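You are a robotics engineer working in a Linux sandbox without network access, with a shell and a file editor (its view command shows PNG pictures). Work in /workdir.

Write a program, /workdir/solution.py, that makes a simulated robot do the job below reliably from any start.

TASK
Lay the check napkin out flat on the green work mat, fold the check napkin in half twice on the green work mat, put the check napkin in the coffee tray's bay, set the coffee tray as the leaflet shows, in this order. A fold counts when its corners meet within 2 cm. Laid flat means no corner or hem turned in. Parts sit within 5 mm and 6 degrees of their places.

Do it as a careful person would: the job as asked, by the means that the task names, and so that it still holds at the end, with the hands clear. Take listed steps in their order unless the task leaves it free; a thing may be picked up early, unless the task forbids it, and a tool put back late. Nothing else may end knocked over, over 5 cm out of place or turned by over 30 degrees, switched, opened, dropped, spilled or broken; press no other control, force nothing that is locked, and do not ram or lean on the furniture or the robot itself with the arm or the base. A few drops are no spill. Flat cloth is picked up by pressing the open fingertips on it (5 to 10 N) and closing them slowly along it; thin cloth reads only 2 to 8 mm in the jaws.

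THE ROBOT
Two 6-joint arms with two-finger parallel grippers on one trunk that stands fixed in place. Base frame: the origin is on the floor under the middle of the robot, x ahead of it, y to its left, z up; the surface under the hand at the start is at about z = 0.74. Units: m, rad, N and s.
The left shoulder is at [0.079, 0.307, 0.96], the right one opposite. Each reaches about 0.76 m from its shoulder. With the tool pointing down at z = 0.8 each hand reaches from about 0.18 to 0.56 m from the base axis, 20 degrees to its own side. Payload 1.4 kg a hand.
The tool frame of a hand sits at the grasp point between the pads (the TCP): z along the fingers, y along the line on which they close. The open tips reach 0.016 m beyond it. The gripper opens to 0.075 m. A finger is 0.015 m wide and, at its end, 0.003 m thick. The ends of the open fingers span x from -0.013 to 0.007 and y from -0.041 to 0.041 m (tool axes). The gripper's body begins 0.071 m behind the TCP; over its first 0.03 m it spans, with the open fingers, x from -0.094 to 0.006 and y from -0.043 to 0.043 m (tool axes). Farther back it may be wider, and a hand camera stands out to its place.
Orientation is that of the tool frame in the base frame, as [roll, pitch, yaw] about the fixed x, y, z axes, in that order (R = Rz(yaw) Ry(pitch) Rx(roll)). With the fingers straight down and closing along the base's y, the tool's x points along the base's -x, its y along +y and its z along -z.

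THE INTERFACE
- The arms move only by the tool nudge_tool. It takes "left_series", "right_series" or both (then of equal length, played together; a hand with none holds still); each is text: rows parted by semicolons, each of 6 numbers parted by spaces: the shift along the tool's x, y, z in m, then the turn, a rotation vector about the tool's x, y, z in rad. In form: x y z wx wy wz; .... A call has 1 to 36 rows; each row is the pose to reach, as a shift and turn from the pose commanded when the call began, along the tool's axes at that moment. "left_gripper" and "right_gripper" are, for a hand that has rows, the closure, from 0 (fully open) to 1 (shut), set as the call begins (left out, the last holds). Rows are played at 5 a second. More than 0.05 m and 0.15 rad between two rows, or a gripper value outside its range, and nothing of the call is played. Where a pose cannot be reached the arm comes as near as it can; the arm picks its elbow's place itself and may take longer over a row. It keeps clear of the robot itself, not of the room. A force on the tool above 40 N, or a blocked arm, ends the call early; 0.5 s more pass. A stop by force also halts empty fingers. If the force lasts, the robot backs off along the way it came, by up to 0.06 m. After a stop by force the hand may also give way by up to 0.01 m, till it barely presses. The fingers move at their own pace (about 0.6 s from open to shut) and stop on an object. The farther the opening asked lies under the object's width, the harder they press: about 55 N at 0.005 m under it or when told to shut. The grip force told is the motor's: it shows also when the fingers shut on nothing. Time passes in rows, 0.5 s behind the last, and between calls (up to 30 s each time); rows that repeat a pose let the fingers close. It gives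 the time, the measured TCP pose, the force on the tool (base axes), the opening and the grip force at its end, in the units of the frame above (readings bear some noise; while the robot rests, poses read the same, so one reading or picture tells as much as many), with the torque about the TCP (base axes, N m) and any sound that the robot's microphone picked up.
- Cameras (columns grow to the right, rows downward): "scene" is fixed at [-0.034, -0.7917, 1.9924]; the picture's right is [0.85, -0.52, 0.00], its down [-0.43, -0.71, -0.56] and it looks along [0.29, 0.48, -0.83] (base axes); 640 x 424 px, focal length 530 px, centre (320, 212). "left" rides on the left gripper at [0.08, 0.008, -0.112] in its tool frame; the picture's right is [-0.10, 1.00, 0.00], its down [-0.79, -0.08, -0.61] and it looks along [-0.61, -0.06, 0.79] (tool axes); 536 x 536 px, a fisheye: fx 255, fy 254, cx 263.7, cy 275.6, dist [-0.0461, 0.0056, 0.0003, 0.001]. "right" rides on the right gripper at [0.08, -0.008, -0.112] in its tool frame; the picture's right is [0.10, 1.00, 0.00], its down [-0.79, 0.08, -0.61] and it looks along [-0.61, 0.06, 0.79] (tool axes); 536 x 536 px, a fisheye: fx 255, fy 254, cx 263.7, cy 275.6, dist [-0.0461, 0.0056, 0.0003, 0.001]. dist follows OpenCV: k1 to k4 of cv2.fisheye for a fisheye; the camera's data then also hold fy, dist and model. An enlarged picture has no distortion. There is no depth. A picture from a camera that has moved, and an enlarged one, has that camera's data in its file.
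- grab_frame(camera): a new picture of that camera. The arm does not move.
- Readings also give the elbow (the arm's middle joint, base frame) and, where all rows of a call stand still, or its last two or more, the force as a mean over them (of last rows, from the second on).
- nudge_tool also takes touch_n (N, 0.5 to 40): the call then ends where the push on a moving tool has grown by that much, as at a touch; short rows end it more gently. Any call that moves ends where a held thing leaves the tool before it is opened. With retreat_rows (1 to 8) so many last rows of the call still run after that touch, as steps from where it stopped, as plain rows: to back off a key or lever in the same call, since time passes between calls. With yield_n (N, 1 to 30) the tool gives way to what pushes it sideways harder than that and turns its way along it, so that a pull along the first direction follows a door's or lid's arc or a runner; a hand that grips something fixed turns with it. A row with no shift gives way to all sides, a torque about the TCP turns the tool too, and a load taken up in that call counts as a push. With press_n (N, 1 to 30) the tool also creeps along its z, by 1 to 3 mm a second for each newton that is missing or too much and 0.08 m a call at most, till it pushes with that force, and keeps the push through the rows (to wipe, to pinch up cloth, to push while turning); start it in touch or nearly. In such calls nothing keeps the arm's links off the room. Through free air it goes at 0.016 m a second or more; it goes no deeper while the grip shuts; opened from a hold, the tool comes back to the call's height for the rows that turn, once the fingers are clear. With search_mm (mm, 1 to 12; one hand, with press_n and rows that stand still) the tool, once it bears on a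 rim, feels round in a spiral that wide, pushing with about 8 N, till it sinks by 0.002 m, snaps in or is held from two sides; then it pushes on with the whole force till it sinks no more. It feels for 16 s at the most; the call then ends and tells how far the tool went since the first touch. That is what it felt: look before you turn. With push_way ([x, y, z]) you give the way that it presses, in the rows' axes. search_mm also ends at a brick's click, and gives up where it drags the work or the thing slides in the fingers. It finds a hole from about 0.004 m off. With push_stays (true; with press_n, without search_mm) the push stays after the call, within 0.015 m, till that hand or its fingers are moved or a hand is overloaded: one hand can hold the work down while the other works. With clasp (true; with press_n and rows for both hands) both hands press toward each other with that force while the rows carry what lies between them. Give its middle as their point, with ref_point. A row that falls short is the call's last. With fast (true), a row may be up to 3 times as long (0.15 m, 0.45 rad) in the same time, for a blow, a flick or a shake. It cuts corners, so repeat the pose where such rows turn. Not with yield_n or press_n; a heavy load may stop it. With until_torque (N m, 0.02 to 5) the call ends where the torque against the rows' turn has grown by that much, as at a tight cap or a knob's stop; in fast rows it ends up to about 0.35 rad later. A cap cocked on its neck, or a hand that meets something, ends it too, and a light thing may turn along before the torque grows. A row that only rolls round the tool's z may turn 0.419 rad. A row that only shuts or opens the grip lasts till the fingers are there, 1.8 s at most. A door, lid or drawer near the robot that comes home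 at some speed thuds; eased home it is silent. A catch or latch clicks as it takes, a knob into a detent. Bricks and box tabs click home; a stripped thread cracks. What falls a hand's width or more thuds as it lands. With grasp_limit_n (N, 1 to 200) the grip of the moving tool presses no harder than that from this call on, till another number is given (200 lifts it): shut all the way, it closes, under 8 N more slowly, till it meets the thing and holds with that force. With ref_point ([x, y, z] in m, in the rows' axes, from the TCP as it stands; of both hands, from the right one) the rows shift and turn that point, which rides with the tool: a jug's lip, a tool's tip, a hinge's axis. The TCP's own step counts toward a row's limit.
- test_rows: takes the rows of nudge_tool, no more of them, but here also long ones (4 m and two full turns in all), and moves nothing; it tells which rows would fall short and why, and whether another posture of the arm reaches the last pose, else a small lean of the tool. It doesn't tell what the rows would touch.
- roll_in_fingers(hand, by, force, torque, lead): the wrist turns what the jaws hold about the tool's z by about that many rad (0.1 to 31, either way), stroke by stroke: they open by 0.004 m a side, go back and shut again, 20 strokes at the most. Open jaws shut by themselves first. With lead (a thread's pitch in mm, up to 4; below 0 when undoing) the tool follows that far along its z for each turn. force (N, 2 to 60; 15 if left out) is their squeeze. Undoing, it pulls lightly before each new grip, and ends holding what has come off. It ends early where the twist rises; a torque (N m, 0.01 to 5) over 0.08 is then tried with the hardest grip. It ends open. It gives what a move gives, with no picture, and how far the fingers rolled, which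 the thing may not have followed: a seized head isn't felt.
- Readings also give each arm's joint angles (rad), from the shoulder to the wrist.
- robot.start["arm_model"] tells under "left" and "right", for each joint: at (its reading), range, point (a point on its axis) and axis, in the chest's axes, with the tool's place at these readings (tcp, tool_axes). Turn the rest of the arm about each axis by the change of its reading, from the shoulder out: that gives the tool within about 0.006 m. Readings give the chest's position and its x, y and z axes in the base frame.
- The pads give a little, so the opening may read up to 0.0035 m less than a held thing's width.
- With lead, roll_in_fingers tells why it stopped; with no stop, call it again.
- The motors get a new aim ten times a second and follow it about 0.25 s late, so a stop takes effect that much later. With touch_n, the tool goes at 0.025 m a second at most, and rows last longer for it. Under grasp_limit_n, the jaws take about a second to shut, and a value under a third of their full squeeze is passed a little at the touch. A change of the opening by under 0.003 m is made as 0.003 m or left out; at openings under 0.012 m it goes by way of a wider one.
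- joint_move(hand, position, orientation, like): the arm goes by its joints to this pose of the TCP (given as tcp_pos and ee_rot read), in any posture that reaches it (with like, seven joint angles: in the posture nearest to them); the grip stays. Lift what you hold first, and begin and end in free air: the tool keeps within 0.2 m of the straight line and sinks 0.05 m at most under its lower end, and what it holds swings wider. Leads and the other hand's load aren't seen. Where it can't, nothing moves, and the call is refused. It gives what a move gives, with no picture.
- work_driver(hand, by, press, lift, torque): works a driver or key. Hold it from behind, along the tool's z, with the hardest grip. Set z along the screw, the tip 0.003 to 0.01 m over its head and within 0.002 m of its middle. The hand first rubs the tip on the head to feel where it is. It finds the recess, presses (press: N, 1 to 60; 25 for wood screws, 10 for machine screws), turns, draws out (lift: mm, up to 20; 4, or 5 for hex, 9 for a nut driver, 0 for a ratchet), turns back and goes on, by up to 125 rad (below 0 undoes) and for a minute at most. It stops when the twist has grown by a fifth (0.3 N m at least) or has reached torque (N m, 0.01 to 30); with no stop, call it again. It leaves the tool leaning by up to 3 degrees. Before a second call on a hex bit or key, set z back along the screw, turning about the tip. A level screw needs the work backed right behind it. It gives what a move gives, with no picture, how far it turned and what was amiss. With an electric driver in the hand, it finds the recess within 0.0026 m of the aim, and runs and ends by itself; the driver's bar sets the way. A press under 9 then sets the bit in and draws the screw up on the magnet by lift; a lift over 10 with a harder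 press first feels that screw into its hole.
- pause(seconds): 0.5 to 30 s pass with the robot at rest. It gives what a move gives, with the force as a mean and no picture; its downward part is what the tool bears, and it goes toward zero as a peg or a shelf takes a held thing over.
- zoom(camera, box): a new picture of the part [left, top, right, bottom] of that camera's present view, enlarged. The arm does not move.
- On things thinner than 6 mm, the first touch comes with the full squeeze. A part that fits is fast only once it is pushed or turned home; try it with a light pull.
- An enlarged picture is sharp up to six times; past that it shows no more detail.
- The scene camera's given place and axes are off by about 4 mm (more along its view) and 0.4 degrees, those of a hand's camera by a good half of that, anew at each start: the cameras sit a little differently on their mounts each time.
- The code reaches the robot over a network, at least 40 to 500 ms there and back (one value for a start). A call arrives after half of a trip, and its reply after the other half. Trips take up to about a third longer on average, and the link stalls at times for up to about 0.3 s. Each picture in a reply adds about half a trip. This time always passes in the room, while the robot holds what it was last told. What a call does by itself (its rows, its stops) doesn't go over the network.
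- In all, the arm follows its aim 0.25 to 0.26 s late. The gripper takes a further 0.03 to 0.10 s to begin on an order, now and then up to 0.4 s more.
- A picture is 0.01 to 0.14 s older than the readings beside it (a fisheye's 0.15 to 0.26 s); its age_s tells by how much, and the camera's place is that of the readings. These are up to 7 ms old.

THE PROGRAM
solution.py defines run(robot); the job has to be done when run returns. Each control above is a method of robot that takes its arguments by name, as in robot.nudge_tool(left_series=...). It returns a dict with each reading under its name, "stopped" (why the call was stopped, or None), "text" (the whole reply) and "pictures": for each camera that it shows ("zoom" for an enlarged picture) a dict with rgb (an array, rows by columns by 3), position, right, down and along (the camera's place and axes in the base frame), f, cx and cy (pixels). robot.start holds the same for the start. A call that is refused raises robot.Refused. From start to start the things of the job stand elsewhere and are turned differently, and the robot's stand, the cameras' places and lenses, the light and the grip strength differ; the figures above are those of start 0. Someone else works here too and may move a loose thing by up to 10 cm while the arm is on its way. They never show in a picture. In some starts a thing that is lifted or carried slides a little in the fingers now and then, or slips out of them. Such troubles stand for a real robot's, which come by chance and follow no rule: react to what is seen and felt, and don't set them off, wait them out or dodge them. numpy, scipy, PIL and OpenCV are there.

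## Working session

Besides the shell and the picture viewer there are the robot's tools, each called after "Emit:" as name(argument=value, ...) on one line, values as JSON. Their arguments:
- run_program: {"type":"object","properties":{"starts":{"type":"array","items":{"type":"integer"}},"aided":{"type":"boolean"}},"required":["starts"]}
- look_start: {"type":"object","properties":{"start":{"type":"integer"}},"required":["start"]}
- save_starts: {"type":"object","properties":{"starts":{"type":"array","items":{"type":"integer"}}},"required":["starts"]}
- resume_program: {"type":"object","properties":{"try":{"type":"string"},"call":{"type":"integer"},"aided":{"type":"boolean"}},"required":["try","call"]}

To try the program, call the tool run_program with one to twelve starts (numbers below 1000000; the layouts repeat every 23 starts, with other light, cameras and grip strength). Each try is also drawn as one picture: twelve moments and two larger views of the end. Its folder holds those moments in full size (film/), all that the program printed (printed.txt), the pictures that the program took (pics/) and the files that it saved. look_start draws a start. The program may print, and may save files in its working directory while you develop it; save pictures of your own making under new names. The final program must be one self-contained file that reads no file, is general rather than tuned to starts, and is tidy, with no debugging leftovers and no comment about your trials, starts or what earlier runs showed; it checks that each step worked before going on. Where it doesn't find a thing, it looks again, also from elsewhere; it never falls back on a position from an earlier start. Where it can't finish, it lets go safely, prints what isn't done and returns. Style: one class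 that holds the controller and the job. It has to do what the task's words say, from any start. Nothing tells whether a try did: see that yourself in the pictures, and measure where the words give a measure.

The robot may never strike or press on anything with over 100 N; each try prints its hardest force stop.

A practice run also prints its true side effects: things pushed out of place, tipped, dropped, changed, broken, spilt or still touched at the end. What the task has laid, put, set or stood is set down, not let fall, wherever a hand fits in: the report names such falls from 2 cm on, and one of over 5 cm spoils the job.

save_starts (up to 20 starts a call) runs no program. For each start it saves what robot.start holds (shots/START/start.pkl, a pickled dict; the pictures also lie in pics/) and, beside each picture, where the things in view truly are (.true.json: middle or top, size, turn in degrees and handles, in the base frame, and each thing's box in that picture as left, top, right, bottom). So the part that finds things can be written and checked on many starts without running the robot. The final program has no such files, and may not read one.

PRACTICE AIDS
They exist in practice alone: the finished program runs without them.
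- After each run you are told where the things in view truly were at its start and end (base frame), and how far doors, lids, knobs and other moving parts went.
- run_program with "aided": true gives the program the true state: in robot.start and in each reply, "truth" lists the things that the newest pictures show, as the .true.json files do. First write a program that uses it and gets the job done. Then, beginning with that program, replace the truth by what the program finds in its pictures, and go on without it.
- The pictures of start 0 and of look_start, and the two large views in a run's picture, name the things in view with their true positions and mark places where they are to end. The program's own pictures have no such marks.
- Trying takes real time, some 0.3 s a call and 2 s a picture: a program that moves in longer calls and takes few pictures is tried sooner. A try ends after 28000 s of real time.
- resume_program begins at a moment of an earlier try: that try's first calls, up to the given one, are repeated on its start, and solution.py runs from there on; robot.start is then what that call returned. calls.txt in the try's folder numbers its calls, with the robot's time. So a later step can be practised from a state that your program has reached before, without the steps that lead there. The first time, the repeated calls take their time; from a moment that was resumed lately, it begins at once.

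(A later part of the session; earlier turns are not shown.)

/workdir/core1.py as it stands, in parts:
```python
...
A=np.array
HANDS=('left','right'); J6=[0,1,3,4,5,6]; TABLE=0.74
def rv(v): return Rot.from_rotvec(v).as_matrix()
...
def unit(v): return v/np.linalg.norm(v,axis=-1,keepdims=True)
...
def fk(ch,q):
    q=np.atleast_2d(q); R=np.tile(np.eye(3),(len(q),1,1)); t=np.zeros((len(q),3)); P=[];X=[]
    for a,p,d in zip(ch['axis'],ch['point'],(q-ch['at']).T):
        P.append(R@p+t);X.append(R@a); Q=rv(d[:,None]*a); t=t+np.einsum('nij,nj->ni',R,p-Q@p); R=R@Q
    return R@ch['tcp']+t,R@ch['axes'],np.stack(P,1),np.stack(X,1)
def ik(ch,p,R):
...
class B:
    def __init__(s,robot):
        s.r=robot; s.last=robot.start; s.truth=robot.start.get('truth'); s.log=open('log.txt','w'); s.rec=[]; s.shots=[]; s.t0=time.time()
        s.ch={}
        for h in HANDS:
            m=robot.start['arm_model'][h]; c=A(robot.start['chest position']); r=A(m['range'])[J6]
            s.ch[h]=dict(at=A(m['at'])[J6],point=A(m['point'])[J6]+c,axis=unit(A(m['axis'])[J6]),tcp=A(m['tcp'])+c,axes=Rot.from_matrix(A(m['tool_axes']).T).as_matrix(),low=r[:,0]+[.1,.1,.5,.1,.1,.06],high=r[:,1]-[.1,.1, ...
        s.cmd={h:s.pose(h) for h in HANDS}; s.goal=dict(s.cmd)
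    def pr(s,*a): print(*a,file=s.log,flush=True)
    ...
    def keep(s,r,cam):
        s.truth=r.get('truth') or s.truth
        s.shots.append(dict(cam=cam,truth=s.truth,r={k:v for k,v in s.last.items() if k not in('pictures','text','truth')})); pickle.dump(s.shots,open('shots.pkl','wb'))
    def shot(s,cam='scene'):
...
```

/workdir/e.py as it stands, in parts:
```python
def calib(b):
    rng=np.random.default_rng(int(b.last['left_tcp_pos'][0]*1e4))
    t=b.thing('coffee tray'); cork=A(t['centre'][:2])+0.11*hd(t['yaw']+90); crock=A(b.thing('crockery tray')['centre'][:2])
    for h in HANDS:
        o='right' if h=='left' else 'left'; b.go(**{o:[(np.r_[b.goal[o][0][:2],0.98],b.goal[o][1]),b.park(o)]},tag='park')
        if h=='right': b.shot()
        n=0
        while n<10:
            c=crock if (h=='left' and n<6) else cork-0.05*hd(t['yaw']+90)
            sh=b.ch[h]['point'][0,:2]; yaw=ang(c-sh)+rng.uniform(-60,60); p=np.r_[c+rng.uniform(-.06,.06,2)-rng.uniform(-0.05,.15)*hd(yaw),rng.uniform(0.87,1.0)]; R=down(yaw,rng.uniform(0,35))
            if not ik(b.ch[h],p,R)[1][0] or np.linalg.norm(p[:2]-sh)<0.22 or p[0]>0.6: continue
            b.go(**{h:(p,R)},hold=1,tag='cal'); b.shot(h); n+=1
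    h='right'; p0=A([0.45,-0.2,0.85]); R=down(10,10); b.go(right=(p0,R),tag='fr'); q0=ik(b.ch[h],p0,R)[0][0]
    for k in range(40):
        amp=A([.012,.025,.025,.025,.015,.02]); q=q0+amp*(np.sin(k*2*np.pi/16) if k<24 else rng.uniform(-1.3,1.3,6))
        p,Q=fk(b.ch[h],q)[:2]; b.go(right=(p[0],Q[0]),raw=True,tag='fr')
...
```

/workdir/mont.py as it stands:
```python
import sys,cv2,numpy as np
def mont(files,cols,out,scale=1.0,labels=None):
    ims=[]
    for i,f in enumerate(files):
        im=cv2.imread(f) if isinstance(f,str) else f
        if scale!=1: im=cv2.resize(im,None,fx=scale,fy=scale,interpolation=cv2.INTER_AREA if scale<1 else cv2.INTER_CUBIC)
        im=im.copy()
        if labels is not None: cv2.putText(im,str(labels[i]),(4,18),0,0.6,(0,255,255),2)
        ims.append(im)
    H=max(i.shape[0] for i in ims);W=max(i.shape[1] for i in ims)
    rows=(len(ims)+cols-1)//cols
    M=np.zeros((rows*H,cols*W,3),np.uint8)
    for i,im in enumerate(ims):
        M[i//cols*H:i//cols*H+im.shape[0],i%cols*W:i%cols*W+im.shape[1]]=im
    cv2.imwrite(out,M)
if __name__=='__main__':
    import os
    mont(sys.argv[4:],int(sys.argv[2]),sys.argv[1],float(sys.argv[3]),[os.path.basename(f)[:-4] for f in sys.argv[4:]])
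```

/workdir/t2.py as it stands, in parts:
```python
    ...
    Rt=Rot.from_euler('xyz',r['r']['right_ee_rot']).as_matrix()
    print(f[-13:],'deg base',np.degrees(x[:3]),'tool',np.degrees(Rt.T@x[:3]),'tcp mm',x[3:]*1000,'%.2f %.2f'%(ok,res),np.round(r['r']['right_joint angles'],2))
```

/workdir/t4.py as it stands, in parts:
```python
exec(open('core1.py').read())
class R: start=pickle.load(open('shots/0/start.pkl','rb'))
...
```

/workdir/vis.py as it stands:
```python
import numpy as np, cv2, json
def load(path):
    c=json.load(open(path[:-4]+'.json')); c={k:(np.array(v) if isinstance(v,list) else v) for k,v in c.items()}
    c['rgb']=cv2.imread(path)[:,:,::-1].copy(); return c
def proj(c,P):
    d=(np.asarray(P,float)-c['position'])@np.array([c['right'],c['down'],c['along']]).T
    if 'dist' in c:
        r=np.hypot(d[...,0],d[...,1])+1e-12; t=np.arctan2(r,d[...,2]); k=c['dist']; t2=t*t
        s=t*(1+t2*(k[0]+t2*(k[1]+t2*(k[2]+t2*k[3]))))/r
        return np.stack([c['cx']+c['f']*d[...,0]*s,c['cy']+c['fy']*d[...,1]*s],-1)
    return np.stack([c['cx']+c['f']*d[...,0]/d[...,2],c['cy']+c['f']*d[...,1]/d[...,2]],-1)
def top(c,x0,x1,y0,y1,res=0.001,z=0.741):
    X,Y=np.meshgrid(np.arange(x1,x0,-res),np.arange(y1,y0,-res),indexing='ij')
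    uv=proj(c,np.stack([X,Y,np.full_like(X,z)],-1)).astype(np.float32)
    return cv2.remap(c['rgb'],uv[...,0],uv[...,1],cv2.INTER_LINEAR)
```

View /workdir/v/a.png

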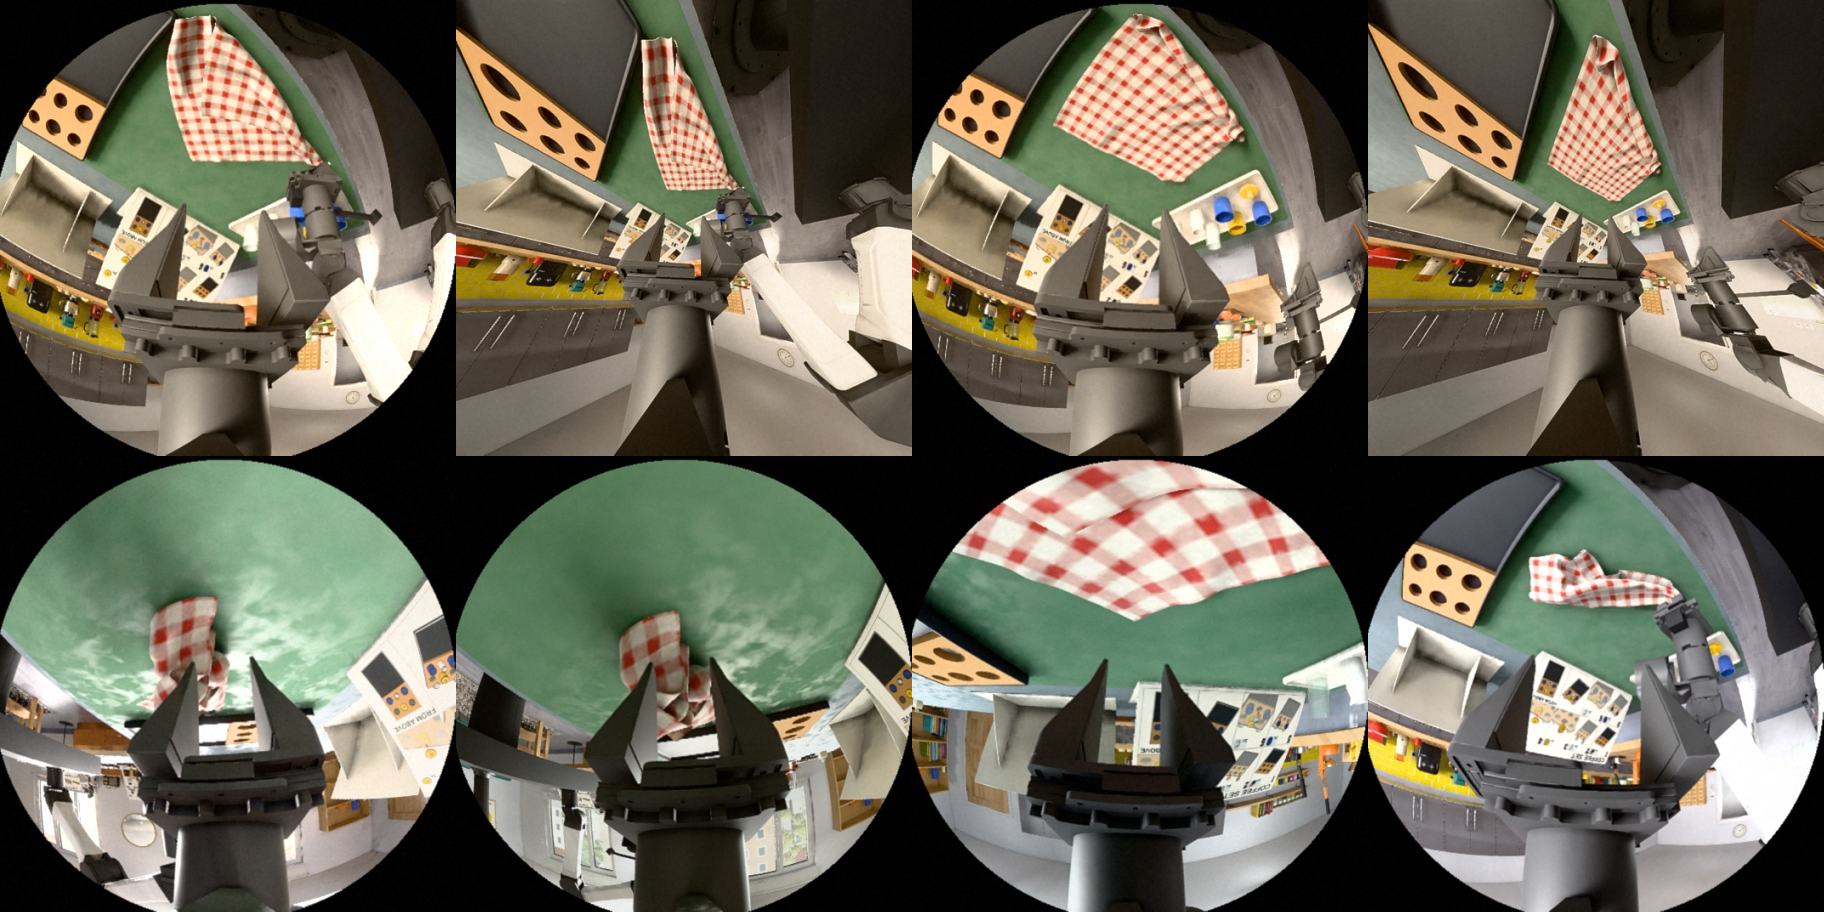

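```bash
cd /workdir
cat > t5.py <<'E'
exec(open('core1.py').read())
from vis import load,proj
import glob,sys
from scipy.optimize import least_squares
from scipy.ndimage import map_coordinates
np.set_printoptions(precision=1,suppress=True)
H=[(0.155,0.075,.023),(0.155,0,.028),(0.155,-.075,.023),(.065,.075,.026),(.065,0,.022),(.065,-.075,.026)]
P=[];N=[]
for u,v,r in H:
    for a in np.arange(0,6.28,0.26):
        d=A([np.cos(a),np.sin(a),0]); P.append(A([u,v,0])+r*d); N.append(-d)
for v in np.arange(-.11,.111,.01): P.append([.02,v,0]);N.append([-1,0,0])
P=A(P);N=A(N,float)
def moved(c,w,t,piv):
    Q=rv(w); d=dict(c); d['position']=piv+Q@(c['position']-piv)+t
    for k in('right','down','along'): d[k]=Q@c[k]
    return d
def fit(c,cen,yaw,piv):
    Rz=rv([0,0,yaw]); W=P@Rz.T+np.r_[cen,0.758]; M=N@Rz.T
    im=c['rgb'].astype(np.float32); g=np.clip(im[...,0]-0.6*im[...,2],0,None); gb=cv2.GaussianBlur(g,(0,0),1)
    best=None; ax=unit(W.mean(0)-piv); e1=unit(np.cross(ax,c['right'])); e2=np.cross(ax,e1)
    Q=np.r_[(W-0.007*M)[::2],(W+0.009*M)[::2]]; sg=np.repeat([1,-1],len(Q)//2)
    for a in np.arange(-10,10.1,1):
      for b in np.arange(-10,10.1,1):
        for r in(-4,0,4):
          w=np.radians(a*e1+b*e2+r*ax); s=map_coordinates(gb,proj(moved(c,w,0,piv),Q).T[::-1],order=0)@sg
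          if best is None or s>best[0]: best=(s,w)
    x=np.r_[best[1],0,0,0]
    for rng in (4,3,2,1.5,1.5):
        k=moved(c,x[:3],x[3:],piv); p=proj(k,W); T=np.cross(M,[0,0,1]); t=proj(k,W+1e-3*T)-p; n=unit(t[:,::-1]*[1,-1])
        n*=np.sign(((proj(k,W+1e-3*M)-p)*n).sum(1))[:,None]
        s=np.arange(-rng-1.5,rng+1.51,0.25); pr=map_coordinates(g,(p[:,None]+s[None,:,None]*n[:,None]).transpose(2,0,1)[::-1],order=1)
        G=pr[:,:-4]-pr[:,4:]; ss=s[2:-2]; lv=np.percentile(pr[:,0],70)
        pk=(G[:,1:-1]>=G[:,:-2])&(G[:,1:-1]>G[:,2:])&(G[:,1:-1]>0.07*lv)&(pr[:,:-6]>0.65*lv)
        ok=pk.any(1); e=p+ss[1:-1][pk.argmax(1)][:,None]*n
        f=lambda x:np.r_[((proj(moved(c,x[:3],x[3:],piv),W[ok])-e[ok])*n[ok]).sum(1),x[:3]/0.2,x[3:]/0.02]
        r=least_squares(f,x,loss='soft_l1',f_scale=0.3,x_scale=[.05]*3+[.01]*3); x=r.x
    return x,ok.mean(),np.median(abs(r.fun)),(P[ok],e[ok],n[ok])
out={}
for st in(7,5,21):
    d=f'runs/007_start{st}/'; S=pickle.load(open(d+'shots.pkl','rb')); F=sorted(glob.glob(d+'pics/*.png'))[3:]
    tr=[t for t in json.load(open(f'shots/{st}/pics/000_scene.true.json'))['things'] if t['name']=='coffee tray'][0]
    out[st]=[]
    for i,(s,f) in enumerate(zip(S,F)):
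        h=s['cam']
        if h=='scene' or i<6: continue
        c=load(f); tcp=A(s['r'][h+'_tcp_pos']); x,ok,res,obs=fit(c,tr['centre'][:2],np.radians(tr['yaw']+90),tcp)
        q=A(s['r'][h+'_joint angles'])[J6]; b=q[0]*(1 if h=='right' else -1)
        if ok>0.55 and res<0.45:
            print(st,h[0],'deg arm',np.degrees(rv([0,0,-b])@x[:3]),'mm',rv([0,0,-b])@x[3:]*1000,'%.2f %.2f'%(ok,res),q)
            del c['rgb']; out[st].append(dict(h=h,c=c,r=s['r'],obs=obs,x=x,tr=tr))
pickle.dump(out,open('cal.pkl','wb'))
E
time python3 t5.py
```

```text
7 l deg arm [-1.1 -0.7  2.1] mm [-8.7 -1.2  4.4] 0.97 0.27 [ 0.5  1.   0.8  0.7  1.4 -0.2]
7 r deg arm [-1.5  2.7  1.5] mm [ 0.8 -8.6 -1.5] 0.72 0.29 [ 0.5  0.7  1.   1.   1.5 -0.3]
7 r deg arm [-1.9  2.9  1.3] mm [-2.1 -8.7 -5.5] 0.77 0.25 [0.6 0.4 1.6 0.6 1.8 0.3]
7 r deg arm [-2.2  3.2  1.4] mm [-1.2 -3.9 -5.5] 0.79 0.26 [0.5 0.6 1.2 0.8 1.9 0.5]
7 r deg arm [-1.8  3.2  1.6] mm [-2.2 -3.8 -3.1] 0.86 0.31 [0.5 0.6 1.2 0.9 1.9 0.6]
7 r deg arm [-1.9  2.5  1.4] mm [-0.3 -3.4 -4.8] 0.75 0.25 [ 0.4  0.3  1.7  0.6  1.6 -0. ]
7 r deg arm [-1.5  2.1  1.9] mm [ 1.5 -3.7 -3.5] 0.70 0.30 [ 0.4  0.7  1.1  1.1  1.4 -0.6]
7 r deg arm [-1.7  1.7  1.5] mm [ 2.  -1.8 -5.7] 0.74 0.24 [ 0.3  0.7  0.9  1.1  1.2 -0.7]
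7 r deg arm [-1.8  2.2  1.4] mm [ 0.9 -6.5 -5.9] 0.76 0.29 [ 0.4  0.5  1.4  0.8  1.4 -0.4]
5 l deg arm [-0.6 -2.   4.4] mm [-5.5  0.4  2.3] 0.98 0.27 [0.7 0.7 1.1 1.  1.7 0.4]
5 l deg arm [-0.8  0.4  3.8] mm [-4.4  0.5  4. ] 1.00 0.27 [ 0.4  1.   0.6  1.1  1.2 -0.6]
5 l deg arm [-1.5 -0.2  3.9] mm [-3.7  2.6  1.9] 1.00 0.34 [ 0.5  0.9  0.8  0.9  1.4 -0.3]
5 r deg arm [-4.  -2.2  1.7] mm [ 0.4 -0.7  3.7] 0.70 0.41 [ 0.3  0.7  1.1  1.2  1.5 -0.6]
5 r deg arm [-4.6 -2.6  0.9] mm [-0.4  1.4  4.3] 0.60 0.42 [ 0.3  0.6  1.5  0.7  1.3 -0.6]
21 l deg arm [-2.8  2.3  9. ] mm [-10.7   5.9  -5.1] 0.83 0.27 [0.8 0.8 1.1 1.1 1.7 0.4]
21 l deg arm [-3.3  2.1  8.7] mm [-8.8  3.7 -3.1] 0.79 0.30 [0.7 1.1 0.5 1.3 1.7 0.5]
21 l deg arm [-5.1  4.   7.6] mm [-12.4   4.2  -5.1] 0.85 0.45 [ 0.6  0.6  1.6  0.6  1.5 -0.2]
21 r deg arm [-1.   2.5 -2.4] mm [-4.4 -4.  -1.8] 0.80 0.33 [0.5 0.3 1.4 1.1 1.7 0.4]
21 r deg arm [-0.1  3.8 -1.9] mm [-2.6 -1.3 -8. ] 0.61 0.26 [-0.   0.2  2.   0.6  1.1 -0.8]
21 r deg arm [-1.   2.8 -2.3] mm [-3.2 -4.4 -1.3] 0.68 0.33 [ 0.3  0.3  1.8  0.9  1.5 -0.2]
21 r deg arm [-0.4  2.4 -2.1] mm [-5.8 -7.1 -2. ] 0.78 0.40 [0.5 0.5 1.2 1.1 1.6 0.2]
real	0m6.033s
user	0m5.963s
sys	0m0.108s
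```

```bash
cd /workdir; cat > t6.py <<'E'
exec(open('core1.py').read())
from vis import load,proj
from scipy.optimize import least_squares
np.set_printoptions(precision=1,suppress=True)
D=pickle.load(open('cal.pkl','rb'))
for st in D:
    class R: start=pickle.load(open(f'shots/{st}/start.pkl','rb'))
    b=B(R)
    for h in HANDS:
        V=[v for v in D[st] if v['h']==h]
        if len(V)<3: continue
        for mode in('joints','joints+t','joints+mount','joints+mount+t'):
            def res(x,per=False):
                out=[]
                for v in V:
                    q=A(v['r'][h+'_joint angles'])[J6]; p,Q=fk(b.ch[h],A([q,q+x[:6]]))[:2]; c=dict(v['c']); dR=Q[1]@Q[0].T
                    Rm=Q[1]@rv(x[6:9])@Q[1].T
                    c['position']=p[1]+dR@(c['position']-p[0])+Q[1]@x[9:12]+x[14:17]
                    for k in('right','down','along'): c[k]=Rm@dR@c[k]
                    P,e,n=v['obs']; W=P@rv([0,0,np.radians(v['tr']['yaw']+90)+x[12]]).T+np.r_[v['tr']['centre'][:2],0.758+x[13]]
                    out.append(((proj(c,W)-e)*n).sum(1))
                if per: return A([np.sqrt(np.mean(np.minimum(o**2,25))) for o in out])
                m='mount' in mode
                return np.concatenate(out+[3*x[:6]/0.1,3*x[6:9]/(0.004 if m else 1e-5),3*x[9:12]/(0.002 if m else 1e-5),[3*x[12]/0.005,3*x[13]/0.001],3*x[14:]/(0.01 if mode.endswith('+t') else 1e-5)])
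            x=least_squares(res,np.zeros(17),loss='soft_l1',x_scale=0.01).x
            print(st,h[0],'%-14s'%mode,'dq',np.degrees(x[:6]),'mount',np.degrees(x[6:9]),x[9:12]*1000,'t',x[14:]*1000,'rms px',res(x,True))
print()
for st in(7,21):
    class R: start=pickle.load(open(f'shots/{st}/start.pkl','rb'))
    b=B(R); rec=[r for r in pickle.load(open(f'runs/007_start{st}/rec.pkl','rb')) if r['tag']=='fr']; ch=b.ch['right']
    qc=ik(ch,A([r['cmd']['right'][0] for r in rec]),A([r['cmd']['right'][1] for r in rec]))[0]
    qm=ik(ch,A([r['r']['right_tcp_pos'] for r in rec]),Rot.from_euler('xyz',[r['r']['right_ee_rot'] for r in rec]).as_matrix())[0]
    for j in range(6 if st==7 else 3):
        print('j%d cmd'%j,' '.join('%3d'%x for x in np.round((qc[5:,j]-qc[1,j])*1000))); print('   act',' '.join('%3d'%x for x in np.round((qm[5:,j]-qc[1,j])*1000)))
E
python3 t6.py
```

```text
7 r joints         dq [-0.3  0.6  0.5  0.5  0.7 -2.1] mount [0. 0. 0.] [-0. -0.  0.] t [0. 0. 0.] rms px [1.9 1.1 0.7 0.8 1.1 1.1 1.2 1.1]
7 r joints+t       dq [ 0.2 -0.4  0.7  2.2  0.7 -2.1] mount [0. 0. 0.] [ 0. -0. -0.] t [12.5  1.2 -1. ] rms px [1.3 0.8 0.8 0.9 0.5 0.7 0.7 1.1]
7 r joints+mount   dq [ 0.4  0.6  1.1  0.1  1.3 -1.3] mount [0.  0.8 0. ] [-8.2 -3.5 -6.7] t [0. 0. 0.] rms px [1.7 0.8 0.8 0.8 0.9 0.7 0.9 1.1]
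7 r joints+mount+t dq [ 1.  -0.2  0.9  2.6  1.1 -1.2] mount [ 0.1 -0.3  0. ] [ 4.5 -2.4 -0.9] t [18.8  1.   4.7] rms px [0.9 0.6 0.6 0.6 0.6 1.  0.6 0.9]
5 l joints         dq [-0.1 -2.   2.5 -1.   1.   4.1] mount [ 0. -0. -0.] [-0. -0.  0.] t [-0.  0. -0.] rms px [0.7 0.7 0.9]
5 l joints+t       dq [ 0.  -1.9  2.3 -1.1  0.9  4.2] mount [ 0. -0. -0.] [-0.  0.  0.] t [-0.   2.8 -1. ] rms px [0.7 0.7 0.9]
5 l joints+mount   dq [-0.3 -1.9  3.1 -1.6  0.8  3.8] mount [ 0.2 -0.6 -0. ] [0.3 0.1 0.1] t [-0.  0. -0.] rms px [0.7 0.6 0.7]
5 l joints+mount+t dq [-0.4 -0.9  1.5 -1.2  0.7  3.7] mount [ 0.  -0.6 -0. ] [-1.7  1.4  0.4] t [-6.6  1.6 -0.3] rms px [0.6 0.6 0.7]
21 l joints         dq [-1.4  0.2 -0.2  3.4 -1.4  9.8] mount [-0.  0. -0.] [0. 0. 0.] t [-0.  0.  0.] rms px [0.7 0.7 0.6]
21 l joints+t       dq [ 1.3  1.3  0.3  1.7 -1.2 10.7] mount [-0.  0. -0.] [-0.  0.  0.] t [14.3 22.6 10.1] rms px [0.6 0.6 0.6]
21 l joints+mount   dq [-1.1 -0.1  0.6  2.7 -1.4 10. ] mount [-0.4  0.  -0. ] [-0.4  1.4 -0. ] t [0. 0. 0.] rms px [0.6 0.6 0.6]
21 l joints+mount+t dq [ 1.2  0.7  0.5  2.1 -1.3 10.6] mount [-0.2 -0.  -0. ] [-0.2  0.6  0.1] t [14.2 19.6  6.1] rms px [0.6 0.6 0.6]
21 r joints         dq [ 0.5  0.9 -1.4  3.2  2.1  3. ] mount [-0. -0.  0.] [-0.  0.  0.] t [0. 0. 0.] rms px [0.8 0.8 0.7 0.8]
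21 r joints+t       dq [ 1.3 -0.3 -0.   3.3  1.8  3.5] mount [-0. -0. -0.] [ 0.  0. -0.] t [11.3 -5.4 -0.5] rms px [0.7 0.5 0.6 0.7]
21 r joints+mount   dq [ 0.5  1.1 -0.9  2.8  2.   3.1] mount [-0.  -0.1  0. ] [-3.4 -0.7 -2.4] t [ 0. -0.  0.] rms px [0.7 0.5 0.6 0.7]
21 r joints+mount+t dq [ 1.3 -0.2 -0.   3.2  1.8  3.4] mount [-0.  -0.1  0. ] [-0.   0.  -0.7] t [11.1 -5.4 -0.6] rms px [0.7 0.5 0.6 0.7]

j0 cmd  12  11   8   5   0  -5  -8 -11 -12 -11  -8  -5   0   5   8  11  12  11   8   5 -14  14  -4   7  14   8 -15   8 -11  -6  -6 -12  12 -10  -6 -12
   act   9   8   7   5   2   0  -5  -7  -8  -8  -7  -4  -3   1   3   5   6   7   7   3 -10   6   0   5   7   8 -10   2  -7  -5  -6  -7   2  -6  -6 -13
j1 cmd  25  23  18  10   0 -10 -18 -23 -25 -23 -18 -10   0  10  18  23  25  23  18  10  13   3  21   0 -13  14  12  23  14 -12  32 -29  24  -5 -18  17
   act  16  16  16  14  13   8   0  -6  -7  -8  -8  -7  -6   1   5   9  13  15  14  12  13  13  14  12   4   3   6   8   7   4  15  -8   1   0  -3   0
j2 cmd  25  23  18  10   0 -10 -18 -23 -25 -23 -18 -10   0  10  18  23  25  23  18  10  13 -14 -20   7  -9 -14  18  21 -15 -17 -19  -8  24  24 -19 -22
   act  23  22  20  21  14   2 -10 -15 -22 -20 -20 -16  -6  -2  11  20  22  21  20   8   7  -2  -2   1   2   1  13  20  -1  -8 -10 -13  27  27  -6 -12
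j3 cmd  25  23  18  10   0 -10 -18 -23 -25 -23 -18 -10   0  10  18  23  25  23  18  10  15  25  18 -19   5 -10  28  30 -24 -25 -29 -25  17   1 -32 -17
   act  20  21  22  14   5  -3  -9 -11 -12 -21 -21 -13  -6   9  11  15  14  22  21  15  14  23  20 -14   2 -11  22  21 -16 -21 -24 -22   0  -1 -26 -22
j4 cmd  15  14  11   6   0  -6 -11 -14 -15 -14 -11  -6   0   6  11  14  15  14  11   6  11 -17   0 -17  -1  11  -5  -4   0   3   1   2  10  -5  -2  16
   act  10  11  10   8   5   0  -8 -11  -9  -9  -9  -8  -3   2   3   5   5   6   8   6   6 -10  -5 -11  -7   3  -4  -3  -4   1  -1   1   6  -1  -1   5
j5 cmd  20  18  14   8   0  -8 -14 -18 -20 -18 -14  -8   0   8  14  18  20  18  14   8  -4   5 -21   5  12 -25 -25   6   4  -2  24  -8 -23  23   5  24
   act   9  13  12  12   4  -5  -9 -12 -17 -17 -16 -11  -3   6   7  12  12  12  12  12  -1   1 -15  -3   4 -18 -21   0   0  -1  17  -1 -18  15   7  15
j0 cmd  12  11   8   5   0  -5  -8 -11 -12 -11  -8  -5   0   5   8  11  12  11   8   5   8 -10   1 -15  10 -12  15  14  -3   2  13   4  13 -10 -11   7
   act   8  10   9   7   4   0  -5  -7  -7  -9  -6  -5  -2   0   4   7   7   8   7   5   6  -3  -2 -10   2  -6   9  11   5   4   9   6   8  -1  -4   2
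j1 cmd  25  23  18  10   0 -10 -18 -23 -25 -23 -18 -10   0  10  18  23  25  23  18  10 -14 -32 -18  15 -14  25 -17 -23 -27 -13  15 -31   9 -28  29  31
   act  14  14  15  14  12   1  -3  -8 -10 -13 -11 -10 -10  -1   5  12  14  14  14  11  -2 -25 -23  -1  -4   2   0  -8 -12 -12   0 -16 -10 -15   3  14
j2 cmd  25  23  18  10   0 -10 -18 -23 -25 -23 -18 -10   0  10  18  23  25  23  18  10   7  30  24   9  20 -13  -2  10 -23  -3  -3   3  22   7 -12 -10
   act  23  28  26  24  13   0  -9 -15 -16 -16 -18 -16  -8  -3   9  18  19  21  19  19  16  33  33  29  27   6   1   4 -12  -3   0   4  14  15   9   4
```

```bash
cd /workdir
cat > t7.py <<'E'
from vis import *
import pickle
out={k:[] for k in('cork','mat','floor','crock','blue','yellow')}
for i in range(23):
    S=pickle.load(open(f'shots/{i}/start.pkl','rb')); T={t['name']:t for t in json.load(open(f'shots/{i}/pics/000_scene.true.json'))['things']}
    fr=lambda t:(np.r_[t['centre'][:2],0],np.array([np.cos(np.radians(t['yaw']+90)),np.sin(np.radians(t['yaw']+90)),0]),np.array([-np.sin(np.radians(t['yaw']+90)),np.cos(np.radians(t['yaw']+90)),0]))
    c,u,v=fr(T['coffee tray']); c2,u2,v2=fr(T['crockery tray']); m=np.array(T['check napkin']['own_corners'][1])+[.031,.004,0]
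    pts=dict(cork=[c+.11*u+k*v+[0,0,.758] for k in np.linspace(-.09,.09,9)],mat=[m+[a,b,0] for a in(-.2,.12) for b in np.linspace(-.02,.12,5)],floor=[c-.1*u+k*v+[0,0,.746] for k in np.linspace(-.07,.07,7)],crock=[c2+.15*u2+k*v2+[0,0,.745] for k in np.linspace(.03,.06,5)],yellow=[np.array(T['sugar pot lid']['centre'])])
    for n in('scene','left','right'):
        cam=S['pictures'][n]; im=cam['rgb'].astype(float)
        for k,P in pts.items():
            uv=proj(cam,P).round().astype(int); ok=(uv>0).all(1)&(uv[:,0]<im.shape[1])&(uv[:,1]<im.shape[0])
            if ok.sum()>=len(P)*.7: out[k].append(np.median(im[uv[ok,1],uv[ok,0]],0))
sel=dict(cork=lambda a,b,L:(a>.1)&(b<-.2)&(L>90),mat=lambda a,b,L:(a<-.08)&(L>30),floor=lambda a,b,L:(abs(a)<.2)&(L>15),crock=lambda a,b,L:(abs(a)<.15)&(abs(b)<.25)&(L>140),yellow=lambda a,b,L:(b<-.6)&(L>90))
for k,f in sel.items():
    X=np.array(out[k])+1; a=np.log(X[:,0]/X[:,1]); b=np.log(X[:,2]/X[:,1]); L=X[:,1]; s=f(a,b,L)
    print(k,s.sum(),len(s),'R/G',np.percentile(a[s],[0,5,50,95,100]).round(2),'B/G',np.percentile(b[s],[0,5,50,95,100]).round(2),'G',np.percentile(L[s],[0,5,50,95,100]).round(0))
E
python3 t7.py; python3 -c "
from mont import *
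import glob
f=sorted(glob.glob('runs/007_start21/pics/*left.png'))[1:5]+sorted(glob.glob('runs/007_start5/pics/*left.png'))[1:5]
mont([cv2.imread(x)[:330] for x in f],4,'v/a.png',0.9)"
```

```text
cork 49 69 R/G [0.13 0.16 0.23 0.3  0.35] B/G [-0.49 -0.45 -0.33 -0.24 -0.23] G [106. 136. 190. 212. 225.]
mat 66 69 R/G [-0.37 -0.35 -0.23 -0.1  -0.08] B/G [-0.43 -0.34 -0.24 -0.12 -0.07] G [ 54.  85. 120. 171. 206.]
floor 67 69 R/G [-0.12 -0.08  0.01  0.09  0.15] B/G [-0.23 -0.12 -0.01  0.09  0.2 ] G [ 49.  60. 125. 242. 256.]
crock 61 69 R/G [-0.09 -0.04  0.02  0.09  0.1 ] B/G [-0.21 -0.14 -0.07  0.01  0.07] G [141. 189. 231. 256. 256.]
yellow 44 69 R/G [0.04 0.09 0.22 0.29 0.33] B/G [-4.63 -3.   -1.15 -0.66 -0.65] G [ 96. 130. 190. 220. 245.]
```

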